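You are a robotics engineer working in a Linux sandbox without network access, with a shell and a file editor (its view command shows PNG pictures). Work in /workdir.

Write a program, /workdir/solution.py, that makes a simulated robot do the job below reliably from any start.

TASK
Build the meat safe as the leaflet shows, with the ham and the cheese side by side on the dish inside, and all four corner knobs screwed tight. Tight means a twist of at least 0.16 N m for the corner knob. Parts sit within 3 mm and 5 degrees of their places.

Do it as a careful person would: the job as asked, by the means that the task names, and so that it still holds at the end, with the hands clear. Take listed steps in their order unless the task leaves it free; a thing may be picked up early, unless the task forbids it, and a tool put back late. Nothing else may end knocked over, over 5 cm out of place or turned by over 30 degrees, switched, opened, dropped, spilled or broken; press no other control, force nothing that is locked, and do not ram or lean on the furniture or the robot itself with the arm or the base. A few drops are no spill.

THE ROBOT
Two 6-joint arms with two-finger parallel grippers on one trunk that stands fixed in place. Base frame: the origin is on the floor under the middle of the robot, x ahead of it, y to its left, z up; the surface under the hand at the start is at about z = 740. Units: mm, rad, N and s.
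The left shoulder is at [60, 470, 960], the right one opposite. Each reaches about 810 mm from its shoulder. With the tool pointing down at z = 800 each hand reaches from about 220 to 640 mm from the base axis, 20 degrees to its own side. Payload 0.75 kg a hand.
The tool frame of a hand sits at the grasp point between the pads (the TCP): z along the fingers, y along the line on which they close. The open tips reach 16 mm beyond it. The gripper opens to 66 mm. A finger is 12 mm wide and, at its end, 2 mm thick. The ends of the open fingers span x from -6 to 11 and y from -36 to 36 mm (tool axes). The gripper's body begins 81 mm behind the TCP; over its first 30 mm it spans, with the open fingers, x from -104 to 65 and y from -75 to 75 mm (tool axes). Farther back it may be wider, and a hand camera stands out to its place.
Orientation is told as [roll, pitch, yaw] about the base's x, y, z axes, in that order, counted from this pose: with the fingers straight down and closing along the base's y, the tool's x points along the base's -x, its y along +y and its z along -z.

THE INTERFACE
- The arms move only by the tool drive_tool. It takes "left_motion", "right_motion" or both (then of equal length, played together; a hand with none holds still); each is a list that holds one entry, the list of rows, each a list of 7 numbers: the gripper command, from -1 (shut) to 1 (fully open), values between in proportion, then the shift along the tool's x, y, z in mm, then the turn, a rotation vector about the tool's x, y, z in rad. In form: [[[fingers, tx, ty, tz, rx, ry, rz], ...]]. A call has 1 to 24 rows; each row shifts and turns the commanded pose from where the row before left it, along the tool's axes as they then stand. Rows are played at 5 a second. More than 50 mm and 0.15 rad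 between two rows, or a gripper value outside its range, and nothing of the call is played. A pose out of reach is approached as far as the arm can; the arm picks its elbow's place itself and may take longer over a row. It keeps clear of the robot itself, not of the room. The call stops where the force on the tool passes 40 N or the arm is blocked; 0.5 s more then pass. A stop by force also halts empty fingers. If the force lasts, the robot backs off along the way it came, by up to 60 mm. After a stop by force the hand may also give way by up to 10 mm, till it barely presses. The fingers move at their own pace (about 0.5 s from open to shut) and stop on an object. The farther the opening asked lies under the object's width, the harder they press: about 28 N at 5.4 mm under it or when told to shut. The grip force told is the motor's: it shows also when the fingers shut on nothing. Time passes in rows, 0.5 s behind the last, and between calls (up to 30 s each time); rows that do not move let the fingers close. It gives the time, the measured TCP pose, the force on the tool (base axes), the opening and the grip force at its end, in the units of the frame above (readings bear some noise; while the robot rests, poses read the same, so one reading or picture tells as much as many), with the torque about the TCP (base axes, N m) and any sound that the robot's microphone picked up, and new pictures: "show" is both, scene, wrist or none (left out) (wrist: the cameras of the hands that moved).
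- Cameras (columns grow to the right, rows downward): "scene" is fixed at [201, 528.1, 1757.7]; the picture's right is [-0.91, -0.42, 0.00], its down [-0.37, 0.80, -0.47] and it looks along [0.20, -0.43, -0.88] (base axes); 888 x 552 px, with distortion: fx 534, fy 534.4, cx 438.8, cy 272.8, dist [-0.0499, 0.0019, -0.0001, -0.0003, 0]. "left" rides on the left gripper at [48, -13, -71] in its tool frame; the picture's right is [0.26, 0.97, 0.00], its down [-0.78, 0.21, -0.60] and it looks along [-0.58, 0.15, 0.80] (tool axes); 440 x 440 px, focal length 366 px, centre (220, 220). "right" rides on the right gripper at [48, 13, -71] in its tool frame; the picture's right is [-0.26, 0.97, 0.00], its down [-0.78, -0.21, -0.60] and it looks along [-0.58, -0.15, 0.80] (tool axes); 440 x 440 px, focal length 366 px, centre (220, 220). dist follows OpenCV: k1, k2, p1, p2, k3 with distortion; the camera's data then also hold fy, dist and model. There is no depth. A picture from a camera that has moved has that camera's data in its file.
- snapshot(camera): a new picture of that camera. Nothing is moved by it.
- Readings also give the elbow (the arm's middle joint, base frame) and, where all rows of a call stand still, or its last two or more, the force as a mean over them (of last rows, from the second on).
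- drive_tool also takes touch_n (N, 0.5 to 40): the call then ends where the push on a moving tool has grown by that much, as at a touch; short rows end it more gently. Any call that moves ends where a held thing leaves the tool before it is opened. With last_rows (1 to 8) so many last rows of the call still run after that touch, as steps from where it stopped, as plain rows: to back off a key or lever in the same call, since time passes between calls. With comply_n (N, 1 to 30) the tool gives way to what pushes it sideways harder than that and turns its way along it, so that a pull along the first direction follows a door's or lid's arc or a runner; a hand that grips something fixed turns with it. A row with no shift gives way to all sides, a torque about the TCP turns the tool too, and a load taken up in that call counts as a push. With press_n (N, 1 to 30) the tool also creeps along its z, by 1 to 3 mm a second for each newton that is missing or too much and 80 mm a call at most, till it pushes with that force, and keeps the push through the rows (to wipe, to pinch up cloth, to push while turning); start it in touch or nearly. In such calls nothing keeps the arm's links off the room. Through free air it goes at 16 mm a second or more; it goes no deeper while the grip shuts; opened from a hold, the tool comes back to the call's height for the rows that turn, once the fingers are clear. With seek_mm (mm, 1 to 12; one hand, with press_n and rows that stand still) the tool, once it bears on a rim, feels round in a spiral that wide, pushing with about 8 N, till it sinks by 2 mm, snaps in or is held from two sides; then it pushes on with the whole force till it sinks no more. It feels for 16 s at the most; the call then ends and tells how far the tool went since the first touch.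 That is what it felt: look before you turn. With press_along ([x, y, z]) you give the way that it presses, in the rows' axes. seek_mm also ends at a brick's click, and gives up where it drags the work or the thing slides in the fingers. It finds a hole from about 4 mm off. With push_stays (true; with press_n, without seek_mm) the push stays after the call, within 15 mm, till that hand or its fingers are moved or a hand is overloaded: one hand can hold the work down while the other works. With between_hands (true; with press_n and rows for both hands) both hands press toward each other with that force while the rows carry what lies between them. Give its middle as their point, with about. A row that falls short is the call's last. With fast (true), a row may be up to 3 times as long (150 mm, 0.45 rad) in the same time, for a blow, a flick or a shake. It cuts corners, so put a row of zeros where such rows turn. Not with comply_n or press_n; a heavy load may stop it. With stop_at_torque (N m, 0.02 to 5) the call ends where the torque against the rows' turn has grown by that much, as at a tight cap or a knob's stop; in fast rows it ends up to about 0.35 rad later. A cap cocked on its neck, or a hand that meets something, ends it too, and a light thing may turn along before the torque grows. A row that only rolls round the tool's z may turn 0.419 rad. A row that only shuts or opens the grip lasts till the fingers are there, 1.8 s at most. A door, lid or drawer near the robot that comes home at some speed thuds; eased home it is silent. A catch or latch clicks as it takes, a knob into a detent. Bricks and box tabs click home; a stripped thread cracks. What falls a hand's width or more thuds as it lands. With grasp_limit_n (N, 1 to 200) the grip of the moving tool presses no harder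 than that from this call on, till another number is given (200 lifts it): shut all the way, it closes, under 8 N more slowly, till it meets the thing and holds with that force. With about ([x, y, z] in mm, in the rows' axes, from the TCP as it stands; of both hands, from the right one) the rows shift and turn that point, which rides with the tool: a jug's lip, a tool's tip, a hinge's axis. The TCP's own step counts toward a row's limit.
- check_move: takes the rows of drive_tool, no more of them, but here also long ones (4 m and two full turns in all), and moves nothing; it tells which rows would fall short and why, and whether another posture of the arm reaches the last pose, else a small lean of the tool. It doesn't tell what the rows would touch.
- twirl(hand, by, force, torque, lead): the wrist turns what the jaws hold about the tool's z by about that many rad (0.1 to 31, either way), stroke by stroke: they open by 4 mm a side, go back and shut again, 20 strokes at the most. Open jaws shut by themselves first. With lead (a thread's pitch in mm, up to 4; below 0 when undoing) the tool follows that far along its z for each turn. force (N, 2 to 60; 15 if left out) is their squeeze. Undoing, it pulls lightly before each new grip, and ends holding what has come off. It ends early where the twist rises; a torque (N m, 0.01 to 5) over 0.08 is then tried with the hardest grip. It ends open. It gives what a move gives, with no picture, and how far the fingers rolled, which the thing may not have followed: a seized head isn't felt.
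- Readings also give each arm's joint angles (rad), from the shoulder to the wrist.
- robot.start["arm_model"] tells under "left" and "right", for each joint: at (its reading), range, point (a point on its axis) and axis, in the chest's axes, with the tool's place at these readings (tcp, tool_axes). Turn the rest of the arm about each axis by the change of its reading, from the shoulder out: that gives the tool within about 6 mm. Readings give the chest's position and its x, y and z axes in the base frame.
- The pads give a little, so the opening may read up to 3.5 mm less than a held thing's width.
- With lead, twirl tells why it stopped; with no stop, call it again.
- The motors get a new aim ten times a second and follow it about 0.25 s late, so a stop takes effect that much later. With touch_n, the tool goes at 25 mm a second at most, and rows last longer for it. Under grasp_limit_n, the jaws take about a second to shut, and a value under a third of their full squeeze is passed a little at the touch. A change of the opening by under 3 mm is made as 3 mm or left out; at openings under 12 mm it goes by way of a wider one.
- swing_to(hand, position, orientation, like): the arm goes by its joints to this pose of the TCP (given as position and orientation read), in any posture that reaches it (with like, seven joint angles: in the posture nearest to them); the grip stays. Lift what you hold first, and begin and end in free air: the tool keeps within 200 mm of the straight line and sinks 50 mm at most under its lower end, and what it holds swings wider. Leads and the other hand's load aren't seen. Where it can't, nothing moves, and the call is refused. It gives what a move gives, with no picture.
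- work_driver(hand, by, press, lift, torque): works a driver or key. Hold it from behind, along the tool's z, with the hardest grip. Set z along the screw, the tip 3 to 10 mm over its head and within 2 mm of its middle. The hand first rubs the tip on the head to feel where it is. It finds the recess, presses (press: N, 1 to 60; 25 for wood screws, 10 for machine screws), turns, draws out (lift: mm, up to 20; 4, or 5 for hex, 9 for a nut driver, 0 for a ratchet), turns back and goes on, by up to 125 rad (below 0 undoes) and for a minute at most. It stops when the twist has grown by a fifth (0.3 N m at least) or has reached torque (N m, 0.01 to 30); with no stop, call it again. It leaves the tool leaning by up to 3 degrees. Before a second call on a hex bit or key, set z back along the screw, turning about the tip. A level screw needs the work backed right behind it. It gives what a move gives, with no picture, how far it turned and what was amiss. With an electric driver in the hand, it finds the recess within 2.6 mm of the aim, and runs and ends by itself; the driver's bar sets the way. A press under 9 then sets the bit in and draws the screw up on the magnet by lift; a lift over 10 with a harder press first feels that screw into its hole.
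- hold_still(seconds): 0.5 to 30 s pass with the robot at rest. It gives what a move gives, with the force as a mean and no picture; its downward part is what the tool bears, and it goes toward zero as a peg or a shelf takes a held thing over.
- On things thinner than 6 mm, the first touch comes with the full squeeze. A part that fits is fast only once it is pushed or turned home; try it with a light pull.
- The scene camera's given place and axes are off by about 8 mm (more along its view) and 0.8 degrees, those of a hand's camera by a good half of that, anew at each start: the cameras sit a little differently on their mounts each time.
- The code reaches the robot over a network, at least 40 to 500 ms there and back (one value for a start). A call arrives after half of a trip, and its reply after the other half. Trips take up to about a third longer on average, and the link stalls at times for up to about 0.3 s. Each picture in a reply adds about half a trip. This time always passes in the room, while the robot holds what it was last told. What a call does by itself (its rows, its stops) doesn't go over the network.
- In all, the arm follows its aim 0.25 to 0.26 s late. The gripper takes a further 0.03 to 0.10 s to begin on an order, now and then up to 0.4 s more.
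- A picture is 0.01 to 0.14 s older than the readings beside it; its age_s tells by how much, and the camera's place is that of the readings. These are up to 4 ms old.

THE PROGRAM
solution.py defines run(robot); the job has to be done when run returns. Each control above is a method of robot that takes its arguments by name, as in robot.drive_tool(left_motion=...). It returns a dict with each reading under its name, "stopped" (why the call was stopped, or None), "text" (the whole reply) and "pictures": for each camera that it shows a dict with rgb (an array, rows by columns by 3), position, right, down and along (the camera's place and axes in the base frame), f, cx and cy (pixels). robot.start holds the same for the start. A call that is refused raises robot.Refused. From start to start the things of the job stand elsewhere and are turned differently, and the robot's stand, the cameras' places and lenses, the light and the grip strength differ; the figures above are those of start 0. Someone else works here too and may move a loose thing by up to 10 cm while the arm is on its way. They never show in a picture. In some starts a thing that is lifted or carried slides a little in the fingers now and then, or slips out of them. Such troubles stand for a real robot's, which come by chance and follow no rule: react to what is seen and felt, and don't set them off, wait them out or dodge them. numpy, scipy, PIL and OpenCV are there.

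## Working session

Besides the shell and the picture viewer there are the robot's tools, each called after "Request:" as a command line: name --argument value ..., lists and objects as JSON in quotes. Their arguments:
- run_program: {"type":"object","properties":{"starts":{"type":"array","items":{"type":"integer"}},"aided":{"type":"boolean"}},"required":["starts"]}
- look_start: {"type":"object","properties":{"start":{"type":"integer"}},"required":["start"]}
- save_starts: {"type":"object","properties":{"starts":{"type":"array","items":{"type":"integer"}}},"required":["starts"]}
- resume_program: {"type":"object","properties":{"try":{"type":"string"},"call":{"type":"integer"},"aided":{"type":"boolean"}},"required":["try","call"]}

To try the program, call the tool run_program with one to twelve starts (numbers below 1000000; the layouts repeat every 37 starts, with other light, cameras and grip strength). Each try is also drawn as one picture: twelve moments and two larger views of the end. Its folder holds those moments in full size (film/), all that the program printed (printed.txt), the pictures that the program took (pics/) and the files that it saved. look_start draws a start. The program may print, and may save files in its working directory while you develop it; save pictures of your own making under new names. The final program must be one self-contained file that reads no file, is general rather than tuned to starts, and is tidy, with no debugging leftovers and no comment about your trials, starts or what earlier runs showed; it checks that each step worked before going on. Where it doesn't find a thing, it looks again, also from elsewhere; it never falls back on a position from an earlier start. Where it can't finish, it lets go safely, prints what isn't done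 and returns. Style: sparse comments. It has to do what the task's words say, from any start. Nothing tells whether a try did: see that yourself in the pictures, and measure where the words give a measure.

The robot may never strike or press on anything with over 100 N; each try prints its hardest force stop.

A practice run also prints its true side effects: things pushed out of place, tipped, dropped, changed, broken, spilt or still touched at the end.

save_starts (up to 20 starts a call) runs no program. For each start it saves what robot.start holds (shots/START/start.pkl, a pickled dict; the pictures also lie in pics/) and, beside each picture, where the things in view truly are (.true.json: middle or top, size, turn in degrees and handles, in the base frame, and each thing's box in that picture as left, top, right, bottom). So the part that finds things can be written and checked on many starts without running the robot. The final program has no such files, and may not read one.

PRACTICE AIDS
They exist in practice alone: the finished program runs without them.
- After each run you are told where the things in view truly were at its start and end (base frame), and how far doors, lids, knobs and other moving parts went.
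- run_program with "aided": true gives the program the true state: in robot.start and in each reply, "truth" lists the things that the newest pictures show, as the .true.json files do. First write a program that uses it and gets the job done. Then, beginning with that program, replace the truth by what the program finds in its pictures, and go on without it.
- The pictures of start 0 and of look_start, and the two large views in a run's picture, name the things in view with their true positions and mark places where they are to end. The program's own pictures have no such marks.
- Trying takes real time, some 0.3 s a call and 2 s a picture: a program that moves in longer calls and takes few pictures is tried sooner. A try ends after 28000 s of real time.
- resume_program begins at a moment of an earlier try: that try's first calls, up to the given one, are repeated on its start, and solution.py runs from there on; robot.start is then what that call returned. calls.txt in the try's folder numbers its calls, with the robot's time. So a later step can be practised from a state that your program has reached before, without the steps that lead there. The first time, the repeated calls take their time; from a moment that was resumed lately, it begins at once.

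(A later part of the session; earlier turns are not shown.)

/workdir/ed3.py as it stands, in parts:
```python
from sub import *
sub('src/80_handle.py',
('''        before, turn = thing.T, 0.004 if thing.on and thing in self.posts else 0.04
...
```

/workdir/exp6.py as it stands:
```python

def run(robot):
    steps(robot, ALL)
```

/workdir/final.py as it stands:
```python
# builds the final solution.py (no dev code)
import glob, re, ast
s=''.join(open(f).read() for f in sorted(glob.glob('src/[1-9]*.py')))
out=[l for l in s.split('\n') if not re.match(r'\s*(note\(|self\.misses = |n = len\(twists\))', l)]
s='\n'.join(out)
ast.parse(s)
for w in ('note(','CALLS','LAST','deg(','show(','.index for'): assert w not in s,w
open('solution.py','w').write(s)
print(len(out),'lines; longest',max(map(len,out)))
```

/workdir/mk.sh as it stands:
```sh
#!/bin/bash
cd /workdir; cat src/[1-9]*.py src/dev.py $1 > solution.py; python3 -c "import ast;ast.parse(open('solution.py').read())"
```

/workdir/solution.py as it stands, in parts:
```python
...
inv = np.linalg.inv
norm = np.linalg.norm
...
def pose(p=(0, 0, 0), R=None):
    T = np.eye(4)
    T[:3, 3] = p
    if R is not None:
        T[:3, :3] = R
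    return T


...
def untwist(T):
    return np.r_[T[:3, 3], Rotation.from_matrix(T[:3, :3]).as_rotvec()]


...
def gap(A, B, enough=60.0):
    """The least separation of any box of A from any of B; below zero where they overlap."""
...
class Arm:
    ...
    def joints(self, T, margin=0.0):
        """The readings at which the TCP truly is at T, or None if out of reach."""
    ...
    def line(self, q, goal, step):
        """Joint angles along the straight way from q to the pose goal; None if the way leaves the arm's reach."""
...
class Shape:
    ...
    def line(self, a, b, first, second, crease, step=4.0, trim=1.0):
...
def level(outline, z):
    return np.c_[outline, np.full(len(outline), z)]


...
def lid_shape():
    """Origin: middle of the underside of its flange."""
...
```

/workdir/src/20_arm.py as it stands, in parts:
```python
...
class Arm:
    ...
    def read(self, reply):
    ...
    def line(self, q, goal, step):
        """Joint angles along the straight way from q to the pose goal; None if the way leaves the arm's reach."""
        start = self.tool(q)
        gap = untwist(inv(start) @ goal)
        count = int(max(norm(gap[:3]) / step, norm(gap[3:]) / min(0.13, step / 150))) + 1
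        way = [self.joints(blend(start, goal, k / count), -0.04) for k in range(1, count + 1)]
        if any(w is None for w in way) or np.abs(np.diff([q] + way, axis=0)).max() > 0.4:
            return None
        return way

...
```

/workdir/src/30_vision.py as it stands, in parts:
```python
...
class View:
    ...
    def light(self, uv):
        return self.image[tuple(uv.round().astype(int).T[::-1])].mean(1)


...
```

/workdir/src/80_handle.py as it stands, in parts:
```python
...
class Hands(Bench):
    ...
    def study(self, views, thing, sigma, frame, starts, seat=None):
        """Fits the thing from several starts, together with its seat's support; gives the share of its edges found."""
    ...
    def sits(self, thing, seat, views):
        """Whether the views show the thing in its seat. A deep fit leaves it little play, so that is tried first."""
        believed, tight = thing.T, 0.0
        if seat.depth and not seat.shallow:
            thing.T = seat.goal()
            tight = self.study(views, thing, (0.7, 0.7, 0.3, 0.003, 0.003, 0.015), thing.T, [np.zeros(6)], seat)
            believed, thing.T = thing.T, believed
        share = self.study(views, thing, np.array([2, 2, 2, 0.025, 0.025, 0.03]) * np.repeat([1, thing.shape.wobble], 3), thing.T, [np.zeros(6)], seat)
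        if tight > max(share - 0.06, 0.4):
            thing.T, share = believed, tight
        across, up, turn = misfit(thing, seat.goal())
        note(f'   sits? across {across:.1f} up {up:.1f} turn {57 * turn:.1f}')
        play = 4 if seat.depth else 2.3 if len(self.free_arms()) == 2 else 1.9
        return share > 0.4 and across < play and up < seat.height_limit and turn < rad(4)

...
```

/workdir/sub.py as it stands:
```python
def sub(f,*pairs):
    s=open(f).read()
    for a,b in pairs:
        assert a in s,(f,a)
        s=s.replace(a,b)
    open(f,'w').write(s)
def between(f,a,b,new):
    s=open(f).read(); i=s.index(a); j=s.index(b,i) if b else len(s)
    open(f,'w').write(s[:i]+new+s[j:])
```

```bash
cd /workdir && cat src/30_vision.py
```

```text
# ---------------------------------------------------------------- seeing

BRIGHT = np.array([0.45, 0.45, 0.1])
TILTS = (0, 0.2, 0.35, 0.5, 0.6, 0.7, 0.8, 0.9, -0.2, -0.35, -0.5, -0.6, -0.7)
UP = np.array([0.0, 0.0, 1.0])
FINGER_OUTLINE = np.array([(x, y, z) for z, half, thick in ((17, 7, 4), (-30, 18, 22), (-62, 26, 34))
                           for x in (-half, half) for y in (-1, thick)], float)
Grasp = collections.namedtuple("Grasp", "cost pose entry doubt", defaults=[None, 0.0])


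class Shape:
    """Sample points on a part's edges, with boxes for the room it takes (solid) and for what it hides (opaque).

    An edge point has a place, a direction, the normals of its two faces, a flag for when both faces show (1 the
    first is the brighter, 0 either may be, -1 no edge is seen) and a tint: the colour that the part has more of
    than its surroundings. Pure parts are seen by that colour alone.
    """

    def __init__(self, tint, solid, opaque=None, pure=False, top=None):
        self.tint, self.pure = np.array(tint, float), pure
        self.top = self.tint if top is None else top
        self.solid, self.opaque = solid, solid if opaque is None else opaque
        self.edges = np.zeros((0, 16))
        self.hulls, self.grasps = [], []
        self.round, self.lies, self.flat, self.wobble, self.rough = False, False, False, 1.0, 0.0

    def on_table(self, x, y, yaw=0.0, fall=0.0):
        """The part's pose on the table, standing or fallen over toward yaw."""
        B = moved(pose(R=rot_y(fall)), self.solid)
        return pose((x, y, TABLE - (B[:, 2, 3] - (np.abs(B[:, 2, :3]) * B[:, :, 4]).sum(1)).min()), rot_z(yaw) @ rot_y(fall))

    def hold(self, width, opening, spots, force=200, rise=30, tilts=TILTS, leans=(0,), skews=(0,), squares=1.0, core=slice(None), short=0):
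        """Adds grasps at the spots (place, heading, cost).

        A tool that leans or is askew squares the part by the given share; one that stays much askew is fit only for dragging.
        """
        self.width, self.opening, self.force, self.rise = width, opening, force, rise
        for (place, yaw, cost), tilt, lean, skew in itertools.product(spots, tilts, leans, skews):
            G = hand(place, yaw, tilt) @ pose((0, 0, -short))
            pivot = pose((*apply(G, (0, 0, 8))[:2], place[2] - 12))
            entry = pivot @ flat(0, 0, 0, skew) @ twist(np.r_[0, 0, 0, lean * np.cross(UP, G[:3, 1])]) @ inv(pivot) @ G
            if lean:
                entry = raised(entry, max(0, 3 - gap(moved(entry, fingers(opening)), boxes(((-300, -300, -99), (300, 300, 0))))))
            if gap(moved(entry, GRIPPER), self.solid) > 4 and gap(moved(entry, fingers(opening)), self.solid[core]) > 0.5:
                cost += 2 * tilt ** 2 + 0.3 * (tilt < 0) + 5 * abs(lean) + 4 * abs(skew) + 8 * (abs(lean) * (1 - squares) > 0.1)
                self.grasps.append(Grasp(cost, blend(entry, G, squares), entry, np.hypot(lean, skew) * (1 - squares) / 2))
        self.grasps.sort(key=lambda g: g.cost)

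    def line(self, a, b, first, second, crease, step=4.0, trim=1.0):
        a, b = np.array(a, float), np.array(b, float)
        length = norm(b - a)
        count = max(1, round((length - 2 * trim) / step))
        t = trim + (np.arange(count) + 0.5) / count * (length - 2 * trim)
        d = (b - a) / length
        tint = self.top if first[2] > 0.9 else self.tint
        rows = np.hstack([a + t[:, None] * d, np.tile(np.r_[d, first, second, crease, tint], (count, 1))])
        self.edges = np.vstack([self.edges, rows])

    def rim(self, outline, z, facing=1, crease=1, step=4.0, trim=1.0, slant=0.0):
        """outline runs anticlockwise round solid material, clockwise round a hole; slant tips the level face outward."""
        for a, b in zip(outline, np.roll(outline, -1, 0)):
            out = np.array([b[1] - a[1], a[0] - b[0], 0]) / norm(b - a)
            self.line((*a, z), (*b, z), facing * UP * np.cos(slant) + out * np.sin(slant), out, crease, step, trim)

    def uprights(self, outline, low, high, crease=0, step=6.0):
        for before, a, after in zip(np.roll(outline, 1, 0), outline, np.roll(outline, -1, 0)):
            faces = [np.array([d[1], -d[0], 0]) / norm(d) for d in (a - before, after - a)]
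            self.line((*a, low), (*a, high), *faces, crease, step)

    def hull(self, points, tint, count=48):
        """A rounded part of the shape, whose outline depends on where it is seen from."""
        self.hulls.append((points, np.broadcast_to(tint, points.shape), count))

    def seen_from(self, eye):
        rows = [self.edges]
        for body, tints, count in self.hulls:
            rays = body - eye
            axes = np.linalg.svd(rays.mean(0)[None])[2]
            order = cv2.convexHull((rays @ axes[1:].T / (rays @ axes[:1].T)).astype(np.float32), returnPoints=False)[:, 0]
            ring = body[order]
            sides = np.roll(ring, -1, 0) - ring
            ends = np.cumsum(norm(sides, axis=1))
            marks = np.arange(0.5, count) / count * ends[-1]
            k = np.searchsorted(ends, marks)
            along = sides[k] / norm(sides[k], axis=1)[:, None]
            points = ring[k] + sides[k] + along * (marks - ends[k])[:, None]
            front = (eye - points) / norm(eye - points, axis=1)[:, None]
            out = np.cross(along, front)
            out *= (np.sign((out * (points - ring.mean(0))).sum(1)) / norm(out, axis=1))[:, None]
            rows.append(np.c_[points, along, front, out - 0.3 * front, -np.ones(count), tints[order[k]]])
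        return np.vstack(rows)


def turned(*profile):
    """Points on a round body with these radii and heights."""
    return np.vstack([np.c_[circle(radius, 32), np.full(32, z)] for radius, z in profile])


def rectangle(half_x, half_y, x=0.0, y=0.0):
    return np.array([(1, -1), (1, 1), (-1, 1), (-1, -1)]) * (half_x, half_y) + (x, y)


def circle(radius, count=16, x=0.0, y=0.0):
    a = np.arange(count) * 2 * np.pi / count
    return np.c_[np.cos(a), np.sin(a)] * radius / np.cos(np.pi / count) + (x, y)


class Thing:
    """A part at the pose T. It stands on another thing, or on the table; grip is its pose in the hand that holds it."""

    def __init__(self, name, shape, T, on=None):
        self.name, self.shape, self.T, self.on = name, shape, T, on
        self.grip, self.origin, self.doubt, self.balks = None, None, 0.0, 0


class View:
    """A hand camera's picture with the camera's calibrated pose."""

    def __init__(self, picture, arm):
        self.rgb, self.arm, self.q = picture["rgb"], arm, arm.q.copy()
        self.f, self.centre = picture["f"], np.array([picture["cx"], picture["cy"]]) - 0.5
        self.size = np.array(self.rgb.shape[1::-1])
        self.image = cv2.GaussianBlur(self.rgb.astype(np.float32), (0, 0), 0.7)
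        self.T = arm.tool() @ arm.mount
        self.blockers = arm.rig.other(arm).body()
        self.carried = {a.held: (a, a.tool()) for a in arm.rig.arms if a.held}
        self.free = np.ones(self.rgb.shape[:2], np.uint8)
        for side in (-1, 1):
            finger = apply(arm.tool(), (FINGER_OUTLINE + (0, arm.width / 2, 0)) * (1, side, 1))
            cv2.fillConvexPoly(self.free, cv2.convexHull(self.project(finger)[0].astype(np.int32)), 0)

    def undo(self, thing):
        """The motion that takes a held thing back to where it was when the picture was taken."""
        arm, then = self.carried.get(thing, (None, None))
        return then @ inv(arm.tool()) if arm and arm.held is thing else np.eye(4)

    def project(self, points, T=None):
        local = apply(inv(self.T if T is None else T), points)
        return local[..., :2] / np.maximum(local[..., 2:], 1) * self.f + self.centre, local

    def shows(self, uv):
        inside = np.all((uv > 3) & (uv < self.size - 4), axis=-1)
        at = np.clip(uv + 0.5, 0, self.size - 1).astype(int)
        return inside & (self.free[at[..., 1], at[..., 0]] > 0)

    def light(self, uv):
        return self.image[tuple(uv.round().astype(int).T[::-1])].mean(1)


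def opaque(things):
    return np.concatenate([boxes()] + [moved(t.T, t.shape.opaque) for t in things])


def solid(things):
    return np.concatenate([boxes()] + [moved(t.T, t.shape.solid) for t in things])


def outline(view, thing, T, camera, cover):
    """The edge points of thing at T that face the camera: places on it, pixels, normals and expected colour steps."""
    eye = apply(inv(T), camera[:3, 3])
    E = thing.shape.seen_from(eye)
    sight = eye - E[:, :3]
    sight /= norm(sight, axis=1)[:, None]
    a, b = (sight * E[:, 6:9]).sum(1), (sight * E[:, 9:12]).sum(1)
    crease = (a > 0) & (b > 0)
    keep = (np.maximum(a, b) > 0.04) & ~(crease & (E[:, 12] < 0))
    keep[keep] = ~hidden(apply(T, E[keep, :3]), camera[:3, 3], cover)
    E, a, crease = E[keep], a[keep], crease[keep]
    uv = view.project(apply(T, E[:, :3]), camera)[0]
    along = view.project(apply(T, E[:, :3] + 0.1 * E[:, 3:6]), camera)[0] - uv
    normal = along[:, ::-1] * (1, -1) / (norm(along, axis=1)[:, None] + 1e-12)
    face, edge = np.where(a[:, None] > 0, E[:, 6:9], E[:, 9:12]), np.where(a[:, None] > 0, E[:, 9:12], E[:, 6:9])
    into = (edge * face).sum(1)[:, None] * face - edge
    inward = view.project(apply(T, E[:, :3] + 0.1 * into), camera)[0] - uv
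    normal *= np.where((inward * normal).sum(1) < 0, -1, 1)[:, None]
    want = np.where(crease[:, None], E[:, 12:13] * BRIGHT, np.where(a[:, None] > 0, E[:, 13:], thing.shape.tint))
    return E[:, :3], uv, normal, want


def find_edges(view, uv, normal, want, pure, reach):
    """Looks along each normal for the likeliest edge; gives its offset in pixels and its contrast."""
    t = np.arange(-reach - 1.5, reach + 1.6, 0.5)
    profile = 0
    for k in (-1.2, 0, 1.2):
        grid = ((uv + k * normal[:, ::-1] * (1, -1))[:, None] + t[:, None] * normal[:, None]).astype(np.float32)
        profile = profile + cv2.remap(view.image, grid, None, cv2.INTER_LINEAR, borderMode=cv2.BORDER_REPLICATE) / 3
    step = profile[:, 4:] - profile[:, :-4]
    level = (profile[:, 4:] + profile[:, :-4]) / 2 + 20
    t = t[2:-2]
    agree = (step / level * want[:, None]).sum(2)
    size = norm(step, axis=2)
    contrast = size / level.mean(2) / 1.73
    if pure:
        size = contrast = np.where(want.min(1, keepdims=True) < -1, agree, contrast)
    peak = np.zeros(size.shape, bool)
    peak[:, 1:-1] = (size[:, 1:-1] >= size[:, :-2]) & (size[:, 1:-1] > size[:, 2:])
    contrast = np.clip(contrast, 0, 0.3) * peak * np.where(agree < -0.01, 0.15, 1)
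    j = np.clip((contrast * np.exp(-(t / reach) ** 2)).argmax(1), 1, len(t) - 2)
    i = np.arange(len(uv))
    a, b, c = size[i, j - 1], size[i, j], size[i, j + 1]
    return t[j] + 0.5 * np.clip(0.5 * (a - c) / np.minimum(a - 2 * b + c, -1e-9), -1, 1), contrast[i, j]


class Freedom:
    """Lets things move together: sigma is how far, along and about the axes of frame."""

    def __init__(self, things, sigma, frame=None):
        self.things = list(things)
        self.frame = (self.things[0].T if frame is None else frame).copy()
        self.sigma = np.maximum(np.array(sigma, float), [1e-3] * 3 + [1e-6] * 3)
        self.x = np.zeros(6)
        self.spread = self.sigma

    def motion(self):
        return self.frame @ twist(self.x) @ inv(self.frame)


def resting(things, shift, turn, frame=None, height=0.3):
    return Freedom(things, (shift, shift, height, 0, 0, turn), pose(things[0].T[:3, 3]) if frame is None else frame)


STEADY = (0.3, 0.3, 0.3, 1e-3, 1e-3, 1e-3)
FAIR = (0.5, 0.5, 0.5, 2e-3, 2e-3, 2e-3)
LOOSE = (1.0, 1.0, 1.0, 4e-3, 4e-3, 4e-3)
FINE = (4, 3, 2.5, 2)
WIDE = (10, 7, 5, 3.5, 2.5, 2)


def fit(views, freedoms, world, reaches=FINE, camera=STEADY, riders=()):
    """Moves the freed things till their edges lie on those in the views; gives each one's share of edges found."""
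    things = list(dict.fromkeys(t for f in freedoms for t in f.things))
    world = list(dict.fromkeys(list(world) + things))
    first = {t: t.T.copy() for t in things}
    eyes = [Freedom([], camera, v.T) for v in views]
    blocks = list(freedoms) + eyes
    prior = np.concatenate([b.sigma for b in blocks]) ** -2

    def place():
        for t in things:
            t.T = first[t]
            for f in reversed(freedoms):
                if t in f.things:
                    t.T = f.motion() @ t.T

    for reach in reaches:
        matches, shown = [], dict.fromkeys(things, 0)
        for view, eye in zip(views, eyes):
            cover = np.concatenate([view.blockers] + [moved(view.undo(t) @ t.T, t.shape.opaque) for t in world])
            for t in (t for t in things if t not in riders):
                points, uv, normal, want = outline(view, t, view.undo(t) @ t.T, eye.frame @ twist(eye.x), cover)
                ok = view.shows(uv + reach * normal) & view.shows(uv - reach * normal)
                if not ok.any():
                    continue
                points, uv, normal = points[ok], uv[ok], normal[ok]
                offset, contrast = find_edges(view, uv, normal, want[ok], t.shape.pure, reach)
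                shown[t] += len(points)
                ok = contrast > 0.035
                matches.append((view, eye, inv(view.undo(t)) @ eye.frame, t, points[ok], normal[ok], (uv + offset[:, None] * normal)[ok],
                                np.minimum(contrast[ok] / 0.15, 1)))
        for _ in range(4):
            x = np.concatenate([b.x for b in blocks])
            H, g, found = np.diag(prior), prior * x, dict.fromkeys(things, 0)
            for view, eye, lens, t, points, normal, target, trust in matches:
                C = lens @ twist(eye.x)
                X = apply(t.T, points)
                uv, local = view.project(X, C)
                r = ((uv - target) * normal).sum(1)
                slope = np.c_[normal, -(normal * local[:, :2]).sum(1) / local[:, 2]] * view.f / local[:, 2:] @ C[:3, :3].T
                J = np.zeros((len(r), len(x)))
                for k, b in enumerate(blocks):
                    if b is eye or t in b.things:
                        F = lens if b is eye else b.frame
                        part = np.c_[slope @ F[:3, :3], np.cross(X - apply(F, b.x[:3]), slope) @ F[:3, :3]]
                        J[:, 6 * k:6 * k + 6] = -part if b is eye else part
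                w = trust / (1 + (r / (0.25 * reach)) ** 2) / (0.35 * reach) ** 2
                H += J.T @ (J * w[:, None])
                g += J.T @ (w * r)
                found[t] += (np.abs(r) < np.maximum(1.1, t.shape.rough * view.f / local[:, 2])).sum()
            x = x - np.linalg.solve(H, g)
            for k, b in enumerate(blocks):
                b.x = x[6 * k:6 * k + 6]
            place()
    covariance = inv(H)
    for k, b in enumerate(blocks):
        b.covariance = covariance[6 * k:6 * k + 6, 6 * k:6 * k + 6]
        b.spread = np.sqrt(np.diag(b.covariance))
    for t in things:
        t.found, t.shown = found[t], shown[t]
    return [found[t] / max(shown[t], 12) for t in things]


def scan(views, things, frame, half, yaws, step, keep=3):
    """Tries the things, as one body, on a grid in frame's x-y plane; gives the motions that suit the views best, in order."""
    xs, ys = (np.arange(-int(h / step), int(h / step) + 1) * step for h in np.broadcast_to(half, 2))
    grid = np.array([(x, y, 0) for x in xs for y in ys], float) @ frame[:3, :3].T
    scores = np.zeros((len(yaws), len(grid)))
    turns = [frame @ pose(R=rot_z(a)) @ inv(frame) for a in yaws]
    for view in views:
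        blur = np.clip(0.55 * step * view.f / norm(frame[:3, 3] - view.T[:3, 3]), 1.0, 7.0)
        soft = cv2.GaussianBlur(np.log(view.image + 20), (0, 0), blur) * blur * 2.5 / 8
        slopes = np.stack([cv2.Sobel(soft, -1, 1, 0), cv2.Sobel(soft, -1, 0, 1)], 2).reshape(*soft.shape[:2], 6)
        usable = cv2.erode(view.free, np.ones((3, 3)), iterations=int(blur), borderValue=0)
        slopes *= usable[..., None]
        shifts = (grid @ view.T[:3, :3]).astype(np.float32)
        for thing, (k, turn) in itertools.product(things, enumerate(turns)):
            T = turn @ thing.T
            points, _, normal, want = outline(view, thing, T, view.T, moved(turn, opaque(things)))
            pick = np.nonzero(want.any(1))[0]
            pick = pick[::max(1, len(pick) * len(things) // 110)]
            if not len(pick):
                continue
            local = view.project(apply(T, points[pick]))[1].astype(np.float32)[None] + shifts[:, None]
            uv = local[..., :2] / np.maximum(local[..., 2:], 1) * np.float32(view.f) + view.centre.astype(np.float32)
            weights = (normal[pick, :, None] * want[pick, None, :]).reshape(-1, 6).astype(np.float32)
            value = 0
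            for channels in (slice(0, 3), slice(3, 6)):
                seen = cv2.remap(np.ascontiguousarray(slopes[..., channels]), uv, None, cv2.INTER_LINEAR)
                value = value + np.einsum("gpc,pc->gp", seen, weights[:, channels])
            scores[k] += np.clip(value / 0.3, -0.7, 1).sum(1)
    best = []
    for _ in range(keep):
        k, j = np.unravel_index(scores.argmax(), scores.shape)
        best.append(pose(grid[j]) @ turns[k])
        near = np.abs(np.arange(len(yaws)) - k) <= 2
        scores[np.ix_(near, norm(grid - grid[j], axis=1) < 3.1 * step)] = -np.inf
    return best
```

```bash
cd /workdir && cat src/50_calib.py src/60_rig.py src/70_survey.py
```

```text
# ---------------------------------------------------------------- self-calibration

ERROR_SIZE = np.array([0.015, 0.01, 0.01, 0.06, 0.015, 0.08, 4, 4, 4, 0.006, 0.006, 0.006, 5, 5, 1.5, 0.006, 0.006])


def sighting(view, base):
    """The base's pose as the camera sees it, and the weights that this measurement deserves."""
    seen = Thing("base", base.shape, base.T.copy())
    free = Freedom([seen], (20, 20, 20, 0.1, 0.1, 0.1))
    share = fit([view], [free], [], WIDE, camera=(0,) * 6)[0]
    if share < 0.72 or seen.found < 70:
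        return None
    floor = np.diag(np.array([0.15, 0.15, 0.15, 7e-4, 7e-4, 5e-4]) ** 2)
    return view.arm, view.q, inv(view.T) @ seen.T, np.linalg.cholesky(inv(free.covariance + floor)).T


def solve_calibration(arms, base, sightings):
    """Finds the errors of both arms and the base's place that best explain all sightings."""
    def residuals(v):
        for k, arm in enumerate(arms):
            arm.calibrate(v[17 * k:17 * k + 17] * ERROR_SIZE)
        base.T = flat(v[-3], v[-2], TABLE + BASE_TOP, v[-1] / 100)
        out = [weights @ untwist(inv(base.T) @ arm.tool(q) @ arm.mount @ seen) for arm, q, seen, weights in sightings]
        out = np.array(out)
        size = norm(out, axis=1, keepdims=True)
        return np.r_[(out / (1 + (size / 5) ** 2) ** 0.25).ravel(), v[:-3]]

    start = np.r_[np.concatenate([arm.errors / ERROR_SIZE for arm in arms]), base.T[:2, 3], 100 * yaw_of(base.T)]
    result = least_squares(residuals, start, max_nfev=25)
    return norm(residuals(result.x)[:6 * len(sightings)].reshape(-1, 6), axis=1)


def aimed(arm, target, distance, yaw, tilt, roll=0.0, row=-0.2):
    """A tool pose whose camera sees target from distance, row above or below the picture's middle."""
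    T = hand((0, 0, 0), yaw, tilt, roll)
    C = T @ arm.mount
    return pose(target - C[:3, 3] - C[:3, :3] @ (0, row, 1) * distance / np.hypot(1, row), T[:3, :3])


def calibration_poses(arm, base, count, obstacles):
    """Views of the base from postures as unlike each other as the arm can take."""
    rng = np.random.default_rng(1)
    options = []
    for _ in range(2000):
        T = aimed(arm, base.T[:3, 3], rng.uniform(290, 400), rng.uniform(-2.6, 2.6), rng.uniform(-0.7, 0.55),
                  rng.uniform(-0.4, 0.4))
        q = arm.joints(T, 0.2)
        if q is not None and (T @ arm.mount)[2, 2] < -0.62 and gap(arm.body(q), obstacles) > 45:
            options.append(q)
    if len(options) < count:
        raise Failed(f"the {arm.side} arm cannot look at the base")
    options = np.array(options)
    spread = options * (1.5, 0.7, 0.7, 1.2, 1.5, 0.7)
    chosen = [int(norm(spread - spread.mean(0), axis=1).argmin())]
    while len(chosen) < count:
        chosen.append(int(norm(spread[:, None] - spread[chosen], axis=2).min(1).argmax()))
    return sorted(options[chosen], key=lambda q: q[5])


# ---------------------------------------------------------------- moving about and looking

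FURNITURE = boxes(((-400, -1500, 500), (1500, 1500, TABLE)), ((-400, -250, 500), (110, 250, 1800)))
ROOM = 22.0


class Rig:
    """Both arms among the things on the table."""

    def __init__(self, robot):
        self.robot = robot
        self.left, self.right = self.arms = [Arm(self, side) for side in ("left", "right")]
        self.world = []
        self.keep_out = boxes()
        self.rng = np.random.default_rng(0)

    def call(self, control, **arguments):
        try:
            reply = getattr(self.robot, control)(**arguments)
        except self.robot.Refused as refusal:
            raise Again(f"{control} was refused: {refusal}") from None
        for arm in self.arms:
            if arm.side + "_position" in reply:
                arm.read(reply)
                if arm.held:
                    arm.held.T = arm.tool() @ arm.held.grip
        return reply

    def other(self, arm):
        return self.right if arm is self.left else self.left

    def nearest_arm(self, point):
        return min(self.arms, key=lambda arm: norm(arm.shoulder - point))

    def look(self, arm):
        for _ in range(3):
            before = arm.tool()
            picture = self.call("snapshot", camera=arm.side)["pictures"][arm.side]
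            if norm(untwist(inv(before) @ arm.tool()) * (1, 1, 1, 200, 200, 200)) < 0.5:
                break
        return View(picture, arm)

    def scenery(self, *skip):
        return np.concatenate([FURNITURE, self.keep_out, solid(t for t in self.world if t not in skip)])

    def obstacles(self, arm, *skip):
        return np.concatenate([self.scenery(arm.held, *skip), self.other(arm).body(), self.other(arm).reserved])

    def route(self, arm, goal, least=ROOM):
        """Joint angles, row by row, of a free way to the joint angles goal; None if none is found."""
        obstacles = self.obstacles(arm)
        load = moved(arm.held.grip, arm.held.shape.solid) if arm.held else None
        ends = [(arm.tool(q)[:3, 3], gap(arm.body(q, load=load), obstacles)) for q in (arm.q, goal)]

        def leg(a, b, wanted):
            length = np.abs(b - a) @ (450, 500, 450, 170, 220, 90) + 1e-6
            way, t, room = [], 0.0, gap(arm.body(a, load=load), obstacles)
            while t < 1:
                t = min(1.0, t + min(np.clip(room, 14, 36 if arm.held else 55) / length, 0.13 / (np.abs(b - a).max() + 1e-6)))
                way.append(a + (b - a) * t)
                room = gap(arm.body(way[-1], load=load), obstacles)
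                here = arm.tool(way[-1])[:3, 3]
                if room < min([wanted] + [start - 1 + 0.15 * max(0, norm(here - place) - 25) for place, start in ends]):
                    return None
            return way

        def above(q, height):
            found = arm.joints(raised(arm.tool(q), height))
            return q - (0, height / 500, 0, 0, 0, 0) if found is None else found

        def detours():
            yield []
            for height in (50, 100, 170):
                yield from ([above(arm.q, height)], [above(goal, height)], [above(arm.q, height), above(goal, height)])
            for _ in range(100):
                vias = [above(arm.q + (goal - arm.q) * t, self.rng.uniform(0, 200)) for t in np.sort(self.rng.random(2))]
                yield [np.clip(q + self.rng.normal(size=6) * (0.2, 0.2, 0.15, 0.2, 0.2, 0.3), LOW, HIGH) for q in vias]

        for wanted in (ROOM, least):
            for vias in detours():
                way = [arm.q]
                for stop in vias + [goal]:
                    part = leg(way[-1], stop, wanted)
                    if part is None:
                        break
                    way += part
                else:
                    return way[1:]
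            if wanted == least:
                return None

    def travel(self, arm, goal, rest=1):
        way = self.route(arm, goal, ROOM / 2)
        if way is None:
            raise Again(f"the {arm.side} arm finds no free way")
        arm.sync()
        arm.follow(way, rest)

    def park(self, arm):
        side = np.sign(arm.shoulder[1])
        goal = arm.joints(hand((290, 430 * side, 1090), -0.2 * side))
        if np.abs(goal - arm.q).max() > 0.1:
            self.travel(arm, goal, rest=0)

    def viewpoints(self, arms, points, distance, slope, taken):
        """Arms and joint angles from which the points show, seen at about this slope and unlike the views taken."""
        target, options = points.mean(0), []
        seen = np.array([(v.T[:3, 3] - target) / norm(v.T[:3, 3] - target) for v in taken]).reshape(-1, 3)
        for arm, far, yaw, tilt, roll in itertools.product(arms, (1, 1.3, 1.7, 2.2, 2.8), np.arange(16) * np.pi / 8,
                                                           (-0.6, -0.3, 0, 0.25, 0.5, 0.75), (-0.45, 0, 0.45)):
            T = aimed(arm, target, distance * far, yaw, tilt, roll)
            q = arm.joints(T, 0.1)
            if q is not None:
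                eye = apply(T, arm.mount[:3, 3])
                sight = (eye - target) / norm(eye - target)
                alike = np.clip(np.abs(seen @ sight).max(initial=0) - 0.6, 0, 1) / 0.4
                cost = 2 * (far - 1) + 2 * abs(np.arcsin(sight[2]) - slope) + 3 * alike ** 2 + 0.2 * np.abs(q - arm.q).sum()
                options.append((cost, arm, q, eye))
        options.sort(key=lambda o: o[0])
        covers = {arm: np.concatenate([opaque(self.world), self.other(arm).body()]) for arm in arms}
        obstacles = {arm: self.obstacles(arm) for arm in arms}
        ranked = []
        for cost, arm, q, eye in options:
            if len(ranked) >= 4 and cost > ranked[3][0]:
                break
            if gap(arm.body(q, OPEN), obstacles[arm]) > ROOM + 3:
                ranked.append((cost + 6 * hidden(points, eye, covers[arm]).mean(), arm, q))
                ranked.sort(key=lambda o: o[0])
        return [(arm, q) for _, arm, q in ranked[:4]]

    def observe(self, arms, points, distance, slope=1.0, count=1, taken=()):
        """Takes count pictures of the points from different sides."""
        views = []
        for _ in range(count):
            for arm, q in self.viewpoints(arms, np.atleast_2d(points), distance, slope, list(taken) + views):
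                way = self.route(arm, q)
                if way:
                    arm.sync()
                    arm.opening = OPEN
                    arm.follow(way, rest=1)
                    views.append(self.look(arm))
                    break
        return views


# ---------------------------------------------------------------- finding the parts

def surface(things):
    """A few points just above the things, to aim at."""
    B = solid(things)
    return B[:, :, 3] + np.outer(np.abs(B[:, 2, :3]) * B[:, :, 4] @ np.ones(3) + 2, UP)


def match(views, things, centre, half, yaws, step, world, riders=()):
    """Puts the things, as one body, where the views show them best; gives the share of their edges found there."""
    body = list(things) + list(riders)
    start = [shifted(t.T, np.r_[centre[:2] - np.mean([t.T[:2, 3] for t in things], axis=0), 0]) for t in body]
    middle = pose(np.mean([T[:3, 3] for T in start[:len(things)]], axis=0))
    others = [t for t in world if t not in body]
    best = 0.0, [t.T for t in body]
    for t, T in zip(body, start):
        t.T = T
    room, taken = solid(body), solid(t for t in others if t is not body[0].on)
    for motion in [m for m in scan(views, things, middle, half, yaws, step, 40) if gap(moved(m, room), taken) > -8][:6]:
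        for t, T in zip(body, start):
            t.T = motion @ T
        share = np.mean(fit(views, [resting(body, 10, 0.2, motion @ middle)], others, WIDE, LOOSE, riders)[:len(things)])
        if share > best[0] and gap(solid(body), taken) > -10:
            best = share, [t.T for t in body]
    for t, T in zip(body, best[1]):
        t.T = T
    return best[0]


def match_fallen(views, things, centre, half, yaws, step, world, riders=()):
    """The same for one thing that may have fallen, and fallen over, on the table or on a flat part."""
    thing, tried = things[0], []
    yaw, floors = yaw_of(thing.T), [t for t in world if t.shape.flat and t is not thing and norm(t.T[:2, 3] - centre[:2]) < half + 130]
    for floor, fall in itertools.product([None] + floors, (0, SIDEWAYS)[:1 + thing.shape.lies]):
        spot, span = (floor.T[:2, 3], 115) if floor and half > 115 else (centre[:2], half)
        thing.T = raised(thing.shape.on_table(*spot, yaw * (not fall), fall), floor.T[2, 3] - TABLE if floor else 0)
        turns = np.arange(0, 2 * np.pi, 0.7 * step / thing.shape.solid[:, :, 4].max()) if fall else yaws
        share = match(views, things, spot, span, turns, step, world, riders)
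        if not floor or gap(solid([thing]), solid([floor])) < 4:
            tried.append((share - 0.04 * (fall > 0) - 0.04 * bool(floor), thing.T))
    note('   fallen', np.round([t[0] for t in tried], 2))
    share, thing.T = max(tried, key=lambda t: t[0])
    if share < 0.7:
        share, thing.T = max([(share, thing.T), *propped(views, thing, world)], key=lambda t: t[0])
    return share


def propped(views, thing, world):
    """Shares and poses of the thing tilted about where it is, with one side on a neighbour."""
    start, middle, others = thing.T, solid([thing])[:, :, 3].mean(0), [t for t in world if t is not thing]
    for yaw, tilt in itertools.product(QUARTERS, (0.25, 0.55)):
        frame = flat(*middle, yaw_of(start) + yaw)
        thing.T = raised(frame @ pose(R=rot_y(tilt)) @ inv(frame) @ start, 25 * tilt)
        share = fit(views, [Freedom([thing], (8, 8, 8, 0.2, 0.2, 0.2), frame)], others, WIDE, LOOSE)[0]
        if abs(gap(solid([thing]), solid(others))) < 8:
            yield share - 0.08, thing.T


def hole_shows(views, T):
    """Above zero if the views show a dark hole in the middle of a knob's foot at T, below zero if a plain face."""
    spots, evidence = apply(T, level(np.vstack([circle(0.8, 4), circle(7, 8)]), 0)), 0.0
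    for view in views:
        uv, sight = view.project(spots)[0], T[:3, 3] - view.T[:3, 3]
        if sight @ T[:3, 2] > 0.3 * norm(sight) and view.shows(uv).all():
            light = view.light(uv)
            evidence += 0.72 - light[:4].mean() / np.median(light[4:])
    return evidence


def groove_shows(views, T, cover):
    """Above zero if the views show a dark groove in the +x side of a post at T, below zero if a plain face."""
    evidence = 0.0
    for view, z in itertools.product(views, np.arange(20, POST_HEIGHT, 12)):
        spots, eye = apply(T, [(13.5, y, z) for y in (0, -8.5, 8.5)]), view.T[:3, 3]
        uv = view.project(spots)[0]
        facing = (eye - spots[0]) @ T[:3, 0] > 0.15 * norm(eye - spots[0]) and norm(uv[1] - uv[2]) > 8
        if facing and view.shows(uv).all() and not hidden(spots, eye, np.concatenate([cover, view.blockers])).any():
            light = np.log(view.light(uv) + 10)
            evidence += np.clip(10 * (light[1:].min() - light[0]), 0, 2) - 1
    return evidence


class Bench(Rig):
    """Knows where the parts are."""

    def __init__(self, robot):
        super().__init__(robot)
        post, knob = post_shape(), knob_shape()
        self.base = Thing("base", base_shape(), flat(400, 0, TABLE + BASE_TOP, np.pi / 2))
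        self.dish, self.ham, self.cheese = (Thing(name, shape(), flat(0, 0, TABLE)) for name, shape in
                                            (("dish", dish_shape), ("ham", ham_shape), ("cheese", cheese_shape)))
        self.post_rack = Thing("post rack", post_row_shape(), flat(0, 0, TABLE))
        self.posts = [Thing("post", post, flat(x, 0, TABLE + RACK_TOP), self.post_rack) for x in POST_ROW]
        self.panel_rack = Thing("panel rack", rack_shape(55, 92, 8 + SLOT), flat(0, 0, TABLE))
        self.panels = [Thing("panel", shape, flat(0, y, TABLE + 8), self.panel_rack)
                       for y, shape in zip(PANEL_ROW, [panel_shape(65), panel_shape(90)] * 2)]
        self.frame = Thing("top frame", frame_shape(), flat(0, 0, TABLE + BOARD))
        self.knobs = [Thing("knob", knob, flat(0, 0, TABLE)) for _ in range(4)]
        self.lid = Thing("lid", lid_shape(), flat(0, 0, TABLE + 6))
        self.span = None

    def free_arms(self):
        return [arm for arm in self.arms if not arm.held]

    def group(self, support):
        return [support] + [t for t in self.world if t.on is support]

    def find_base(self):
        self.keep_out = boxes(((150, -900, TABLE), (900, 900, 915)), ((700, -900, TABLE), (900, 900, 1100)))
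        for spot in ((400, 0), (400, 150), (400, -150), (500, 0), (300, 0)):
            arm = self.left if spot[1] >= 0 else self.right
            for view in self.observe([arm], (*spot, TABLE + BASE_TOP), 430, 1.3):
                best = 0.75, None
                middle = pose((*spot, TABLE + BASE_TOP))
                for motion in scan([view], [Thing("base", self.base.shape, middle)], middle, 200, rad(np.arange(0, 180, 4)), 8, 6):
                    trial = Thing("base", self.base.shape, motion @ middle)
                    share = fit([view], [resting([trial], 10, 0.1)], [], WIDE, (15, 15, 15, 0.05, 0.05, 0.05))[0]
                    if share > best[0] and trial.found > 100:
                        best = share, trial.T
                if best[1] is not None:
                    self.base.T = flat(*best[1][:3, 3], np.pi / 2 + wrap(yaw_of(best[1]) - np.pi / 2, np.pi))
                    return
            self.park(arm)
        raise Failed("the base is not to be seen")

    def calibrate(self):
        """The readings are some degrees off: learns by how much from pictures of the base."""
        x, y = self.base.T[:2, 3]
        self.keep_out = boxes(((150, y + 110, TABLE), (900, 900, 915)), ((150, -900, TABLE), (900, 900, 800)),
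                              ((x + 300, -900, TABLE), (900, 900, 1050)))
        sightings = []
        for arm in self.arms:
            self.park(self.other(arm))
            for q in calibration_poses(arm, self.base, 10, self.obstacles(arm)):
                self.travel(arm, q, rest=2)
                view = self.look(arm)
                trial = Thing("base", self.base.shape, self.base.T)
                known = sum(s[0] is arm for s in sightings)
                for motion in scan([view], [trial], trial.T, 90 if known < 3 else 30, rad(np.arange(-12, 13, 3)), 5):
                    seen = sighting(view, Thing("base", trial.shape, motion @ trial.T))
                    if seen:
                        sightings.append(seen)
                        solve_calibration(self.arms, self.base, sightings)
                        break
            if sum(s[0] is arm for s in sightings) < 6:
                raise Failed(f"the {arm.side} camera does not make out the base")
        misses = solve_calibration(self.arms, self.base, sightings)
        solve_calibration(self.arms, self.base, [s for s, miss in zip(sightings, misses) if miss < max(5, 2.5 * np.median(misses))])
        self.world.append(self.base)
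        self.misses = misses

    def find(self, things, spot, half, yaws, step, distance, views=None, riders=(), matcher=match):
        """Searches round spot till the things are made out in two pictures, one of which shows all of them."""
        views, start = [] if views is None else views, [t.T for t in [*things, *riders]]
        height, checks = surface(things)[:, 2].mean(), 0
        offsets = [(0, 0), (0, 0), (0, -1), (0, 1), (-1, 0), (1, 0), (0, 0)]
        while offsets:
            for thing, T in zip([*things, *riders], start):
                thing.T = T
            share = len(views) > 1 and matcher(views[-5:], things, np.array(spot), half, yaws, step, self.world, riders)
            note('   find', things[0].name, len(views), round(share, 2), show(things[0].T))
            if share > 0.6:
                points = np.vstack([apply(t.T, t.shape.seen_from(apply(inv(t.T), views[-1].T[:3, 3]))[:, :3]) for t in things])
                if checks == 2 or any(view.shows(view.project(points)[0]).mean() > 0.97 for view in views[-5:]):
                    self.world += [t for t in things if t not in self.world]
                    return views
                aim, checks = (points.min(0) + points.max(0)) / 2, checks + 1
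            else:
                aim = np.r_[np.add(spot, np.multiply(offsets.pop(0), half) * 0.7), height]
            arm = min(self.free_arms(), key=lambda a: norm(a.shoulder - aim))
            if norm(self.other(arm).tool()[:2, 3] - aim[:2]) < 330 and not self.other(arm).held:
                self.park(self.other(arm))
            views += self.observe([arm], aim, distance * (1 + 0.2 * checks), 1.1, taken=views[-1:])
        for thing, T in zip([*things, *riders], start):
            thing.T = T
        raise Failed(f"the {things[0].name} is not to be seen")

    def survey(self):
        for arm in self.arms:
            arm.swing(arm.joints(hand((290, 430 * np.sign(arm.shoulder[1]), 1090))))
        for left in (2, 1, 0):
            try:
                self.find_base()
                self.calibrate()
                break
            except Failed:
                if not left:
                    raise
        near = lambda x, y: self.base.T[:2, 3] + (x, y)
        turns = lambda whole, step: rad(np.arange(0, whole, step))
        views = self.find([self.frame], near(0, -290), 120, turns(180, 4), 8, 400)[-1:]
        self.find([self.lid], near(280, -410), 190, turns(180, 6), 8, 380)
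        views += self.observe([self.right], (*near(100, -420), TABLE), 420, 1.3)
        views += self.observe([self.right], (*near(0, -480), TABLE), 380, 1.1, taken=views[-1:])
        for knob in self.knobs:
            views = self.find([knob], near(50, -440), (250, 200), [0], 4, 380, views)
        views = self.find([self.cheese], near(210, -200), 200, [0], 6, 380)
        self.find([self.ham], near(200, -150), 200, turns(360, 20), 7, 350, views)
        views = views[-2:] + self.find([self.dish], near(200, 50), 150, turns(180, 6), 8, 350)
        leaflet = Thing("leaflet", leaflet_shape(), flat(0, 0, TABLE))
        self.find([leaflet], near(300, 0), (90, 150), rad(np.arange(-12, 13, 2)), 6, 450, views)
        self.world.remove(leaflet)
        views = self.find([self.post_rack], near(80, 190), (150, 110), turns(180, 4), 5, 300)
        self.post_rack.shape = rack_shape(115, 25, RACK_TOP)
        for post, x in zip(self.posts, POST_ROW):
            post.T = self.post_rack.T @ flat(x, 0, RACK_TOP)
        self.world += self.posts
        self.find(self.panels + [self.panel_rack], near(40, 340), 170, turns(360, 6), 8, 330)
        views += self.observe([self.left], surface(self.posts), 230, 1.0, 2, views)
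        for post in self.posts:
            self.orient(post, views)
        fit(views[-4:], [resting(self.group(self.post_rack), 2, 0.02)], self.world, FINE, LOOSE)
        self.span = np.percentile([t.T[1, 3] for t in self.world], (0, 100))
        self.keep_out = moved(leaflet.T @ LEAFLET, boxes(((0, -212, -150), (310, 212, 0))))

    def orient(self, post, views):
        """Finds which way the post's grooves face, with more views where that is in doubt."""
        cover = solid(t for t in self.world if t is not post)
        for left in (3, 2, 1, 0):
            sides = np.array([groove_shows(views, post.T @ flat(0, 0, 0, a), cover) for a in QUARTERS])
            pairs = sides + np.roll(sides, -1)
            note('orient', np.round(sides, 1))
            if np.diff(np.sort(pairs))[-1] > 8 or not left:
                break
            views += self.observe(self.free_arms(), apply(post.T, level(circle(16, 4), 80)), 220, 0.7, taken=views[-2:])
        post.T = post.T @ flat(0, 0, 0, QUARTERS[pairs.argmax()])
```

```bash
cd /workdir && python3 - <<'E'
from sub import *
sub('src/20_arm.py',("""        gap = untwist(inv(start) @ goal)
        count = int(max(norm(gap[:3]) / step, norm(gap[3:]) / min(0.13, step / 150))) + 1""","""        off = untwist(inv(start) @ goal)
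        count = int(max(norm(off[:3]) / step, norm(off[3:]) / min(0.13, step / 150))) + 1"""))
sub('src/30_vision.py',("""    level = (profile[:, 4:] + profile[:, :-4]) / 2 + 20""","""    light = (profile[:, 4:] + profile[:, :-4]) / 2 + 20"""),("(step / level * want","(step / light * want"),("size / level.mean(2)","size / light.mean(2)"))
E
python3 final.py; python3 - <<'E'
import ast,re,collections
s=open('/workdir/solution.py').read(); t=ast.parse(s)
st=collections.Counter(); ld=collections.Counter()
for n in ast.walk(t):
    if isinstance(n,ast.Attribute): (st if isinstance(n.ctx,ast.Store) else ld)[n.attr]+=1
    elif isinstance(n,ast.Name): (st if isinstance(n.ctx,ast.Store) else ld)[n.id]+=1
    elif isinstance(n,(ast.FunctionDef,ast.ClassDef)): st[n.name]+=1
    elif isinstance(n,ast.arg): st[n.arg]+=1
print([k for k in st if not ld[k]])
# per function unused locals / args
for f in ast.walk(t):
    if isinstance(f,ast.FunctionDef):
        S={n.id for n in ast.walk(f) if isinstance(n,ast.Name) and isinstance(n.ctx,ast.Store)}|{a.arg for a in f.args.args}
        L={n.id for n in ast.walk(f) if isinstance(n,ast.Name) and isinstance(n.ctx,ast.Load)}
        u=S-L-{'_','self'}
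        if u: print(f.name,u)
print([ (i+1,len(l)) for i,l in enumerate(s.split('\n')) if len(l)>140])
E
grep -n "spread" solution.py
```

```text
2090 lines; longest 151
['run', '_']
[(1461, 145), (1721, 151)]
548:        self.spread = self.sigma
622:        b.spread = np.sqrt(np.diag(b.covariance))
924:    spread = options * (1.5, 0.7, 0.7, 1.2, 1.5, 0.7)
925:    chosen = [int(norm(spread - spread.mean(0), axis=1).argmin())]
927:        chosen.append(int(norm(spread[:, None] - spread[chosen], axis=2).min(1).argmax()))
```

```bash
cd /workdir && python3 - <<'E'
from sub import *
sub('src/30_vision.py',("        self.spread = self.sigma\n",""),("        b.spread = np.sqrt(np.diag(b.covariance))\n",""))
sub('src/80_handle.py',("""        share = self.study(views, thing, np.array([2, 2, 2, 0.025, 0.025, 0.03]) * np.repeat([1, thing.shape.wobble], 3), thing.T, [np.zeros(6)], seat)
""","""        sigma = np.array([2, 2, 2, 0.025, 0.025, 0.03]) * np.repeat([1, thing.shape.wobble], 3)
        share = self.study(views, thing, sigma, thing.T, [np.zeros(6)], seat)
"""))
E
sed -n 1461p solution.py; grep -n "spread" src/*.py | grep -v 50_calib
```

```text
            if cost < best[0] and distance(end) < distance(thing.T) - 10 and arm.line(arm.joints(way[0] @ grasp.pose), way[-1] @ grasp.pose, 10):
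```

```bash
cd /workdir && python3 - <<'E'
from sub import *
sub('src/75_plan.py',("""            if cost < best[0] and distance(end) < distance(thing.T) - 10 and arm.line(arm.joints(way[0] @ grasp.pose), way[-1] @ grasp.pose, 10):
""","""            better = cost < best[0] and distance(end) < distance(thing.T) - 10
            if better and arm.line(arm.joints(way[0] @ grasp.pose), way[-1] @ grasp.pose, 10):
"""))
E
./mk.sh exp6.py && python3 -c "
import os; os.chdir('/tmp')
exec(open('/workdir/solution.py').read()); s=lid_shape(); print(len(s.grasps), s.grasps[0].pose[:3,3])"
```

```text
832 [ 0.   0.  26.7]
```

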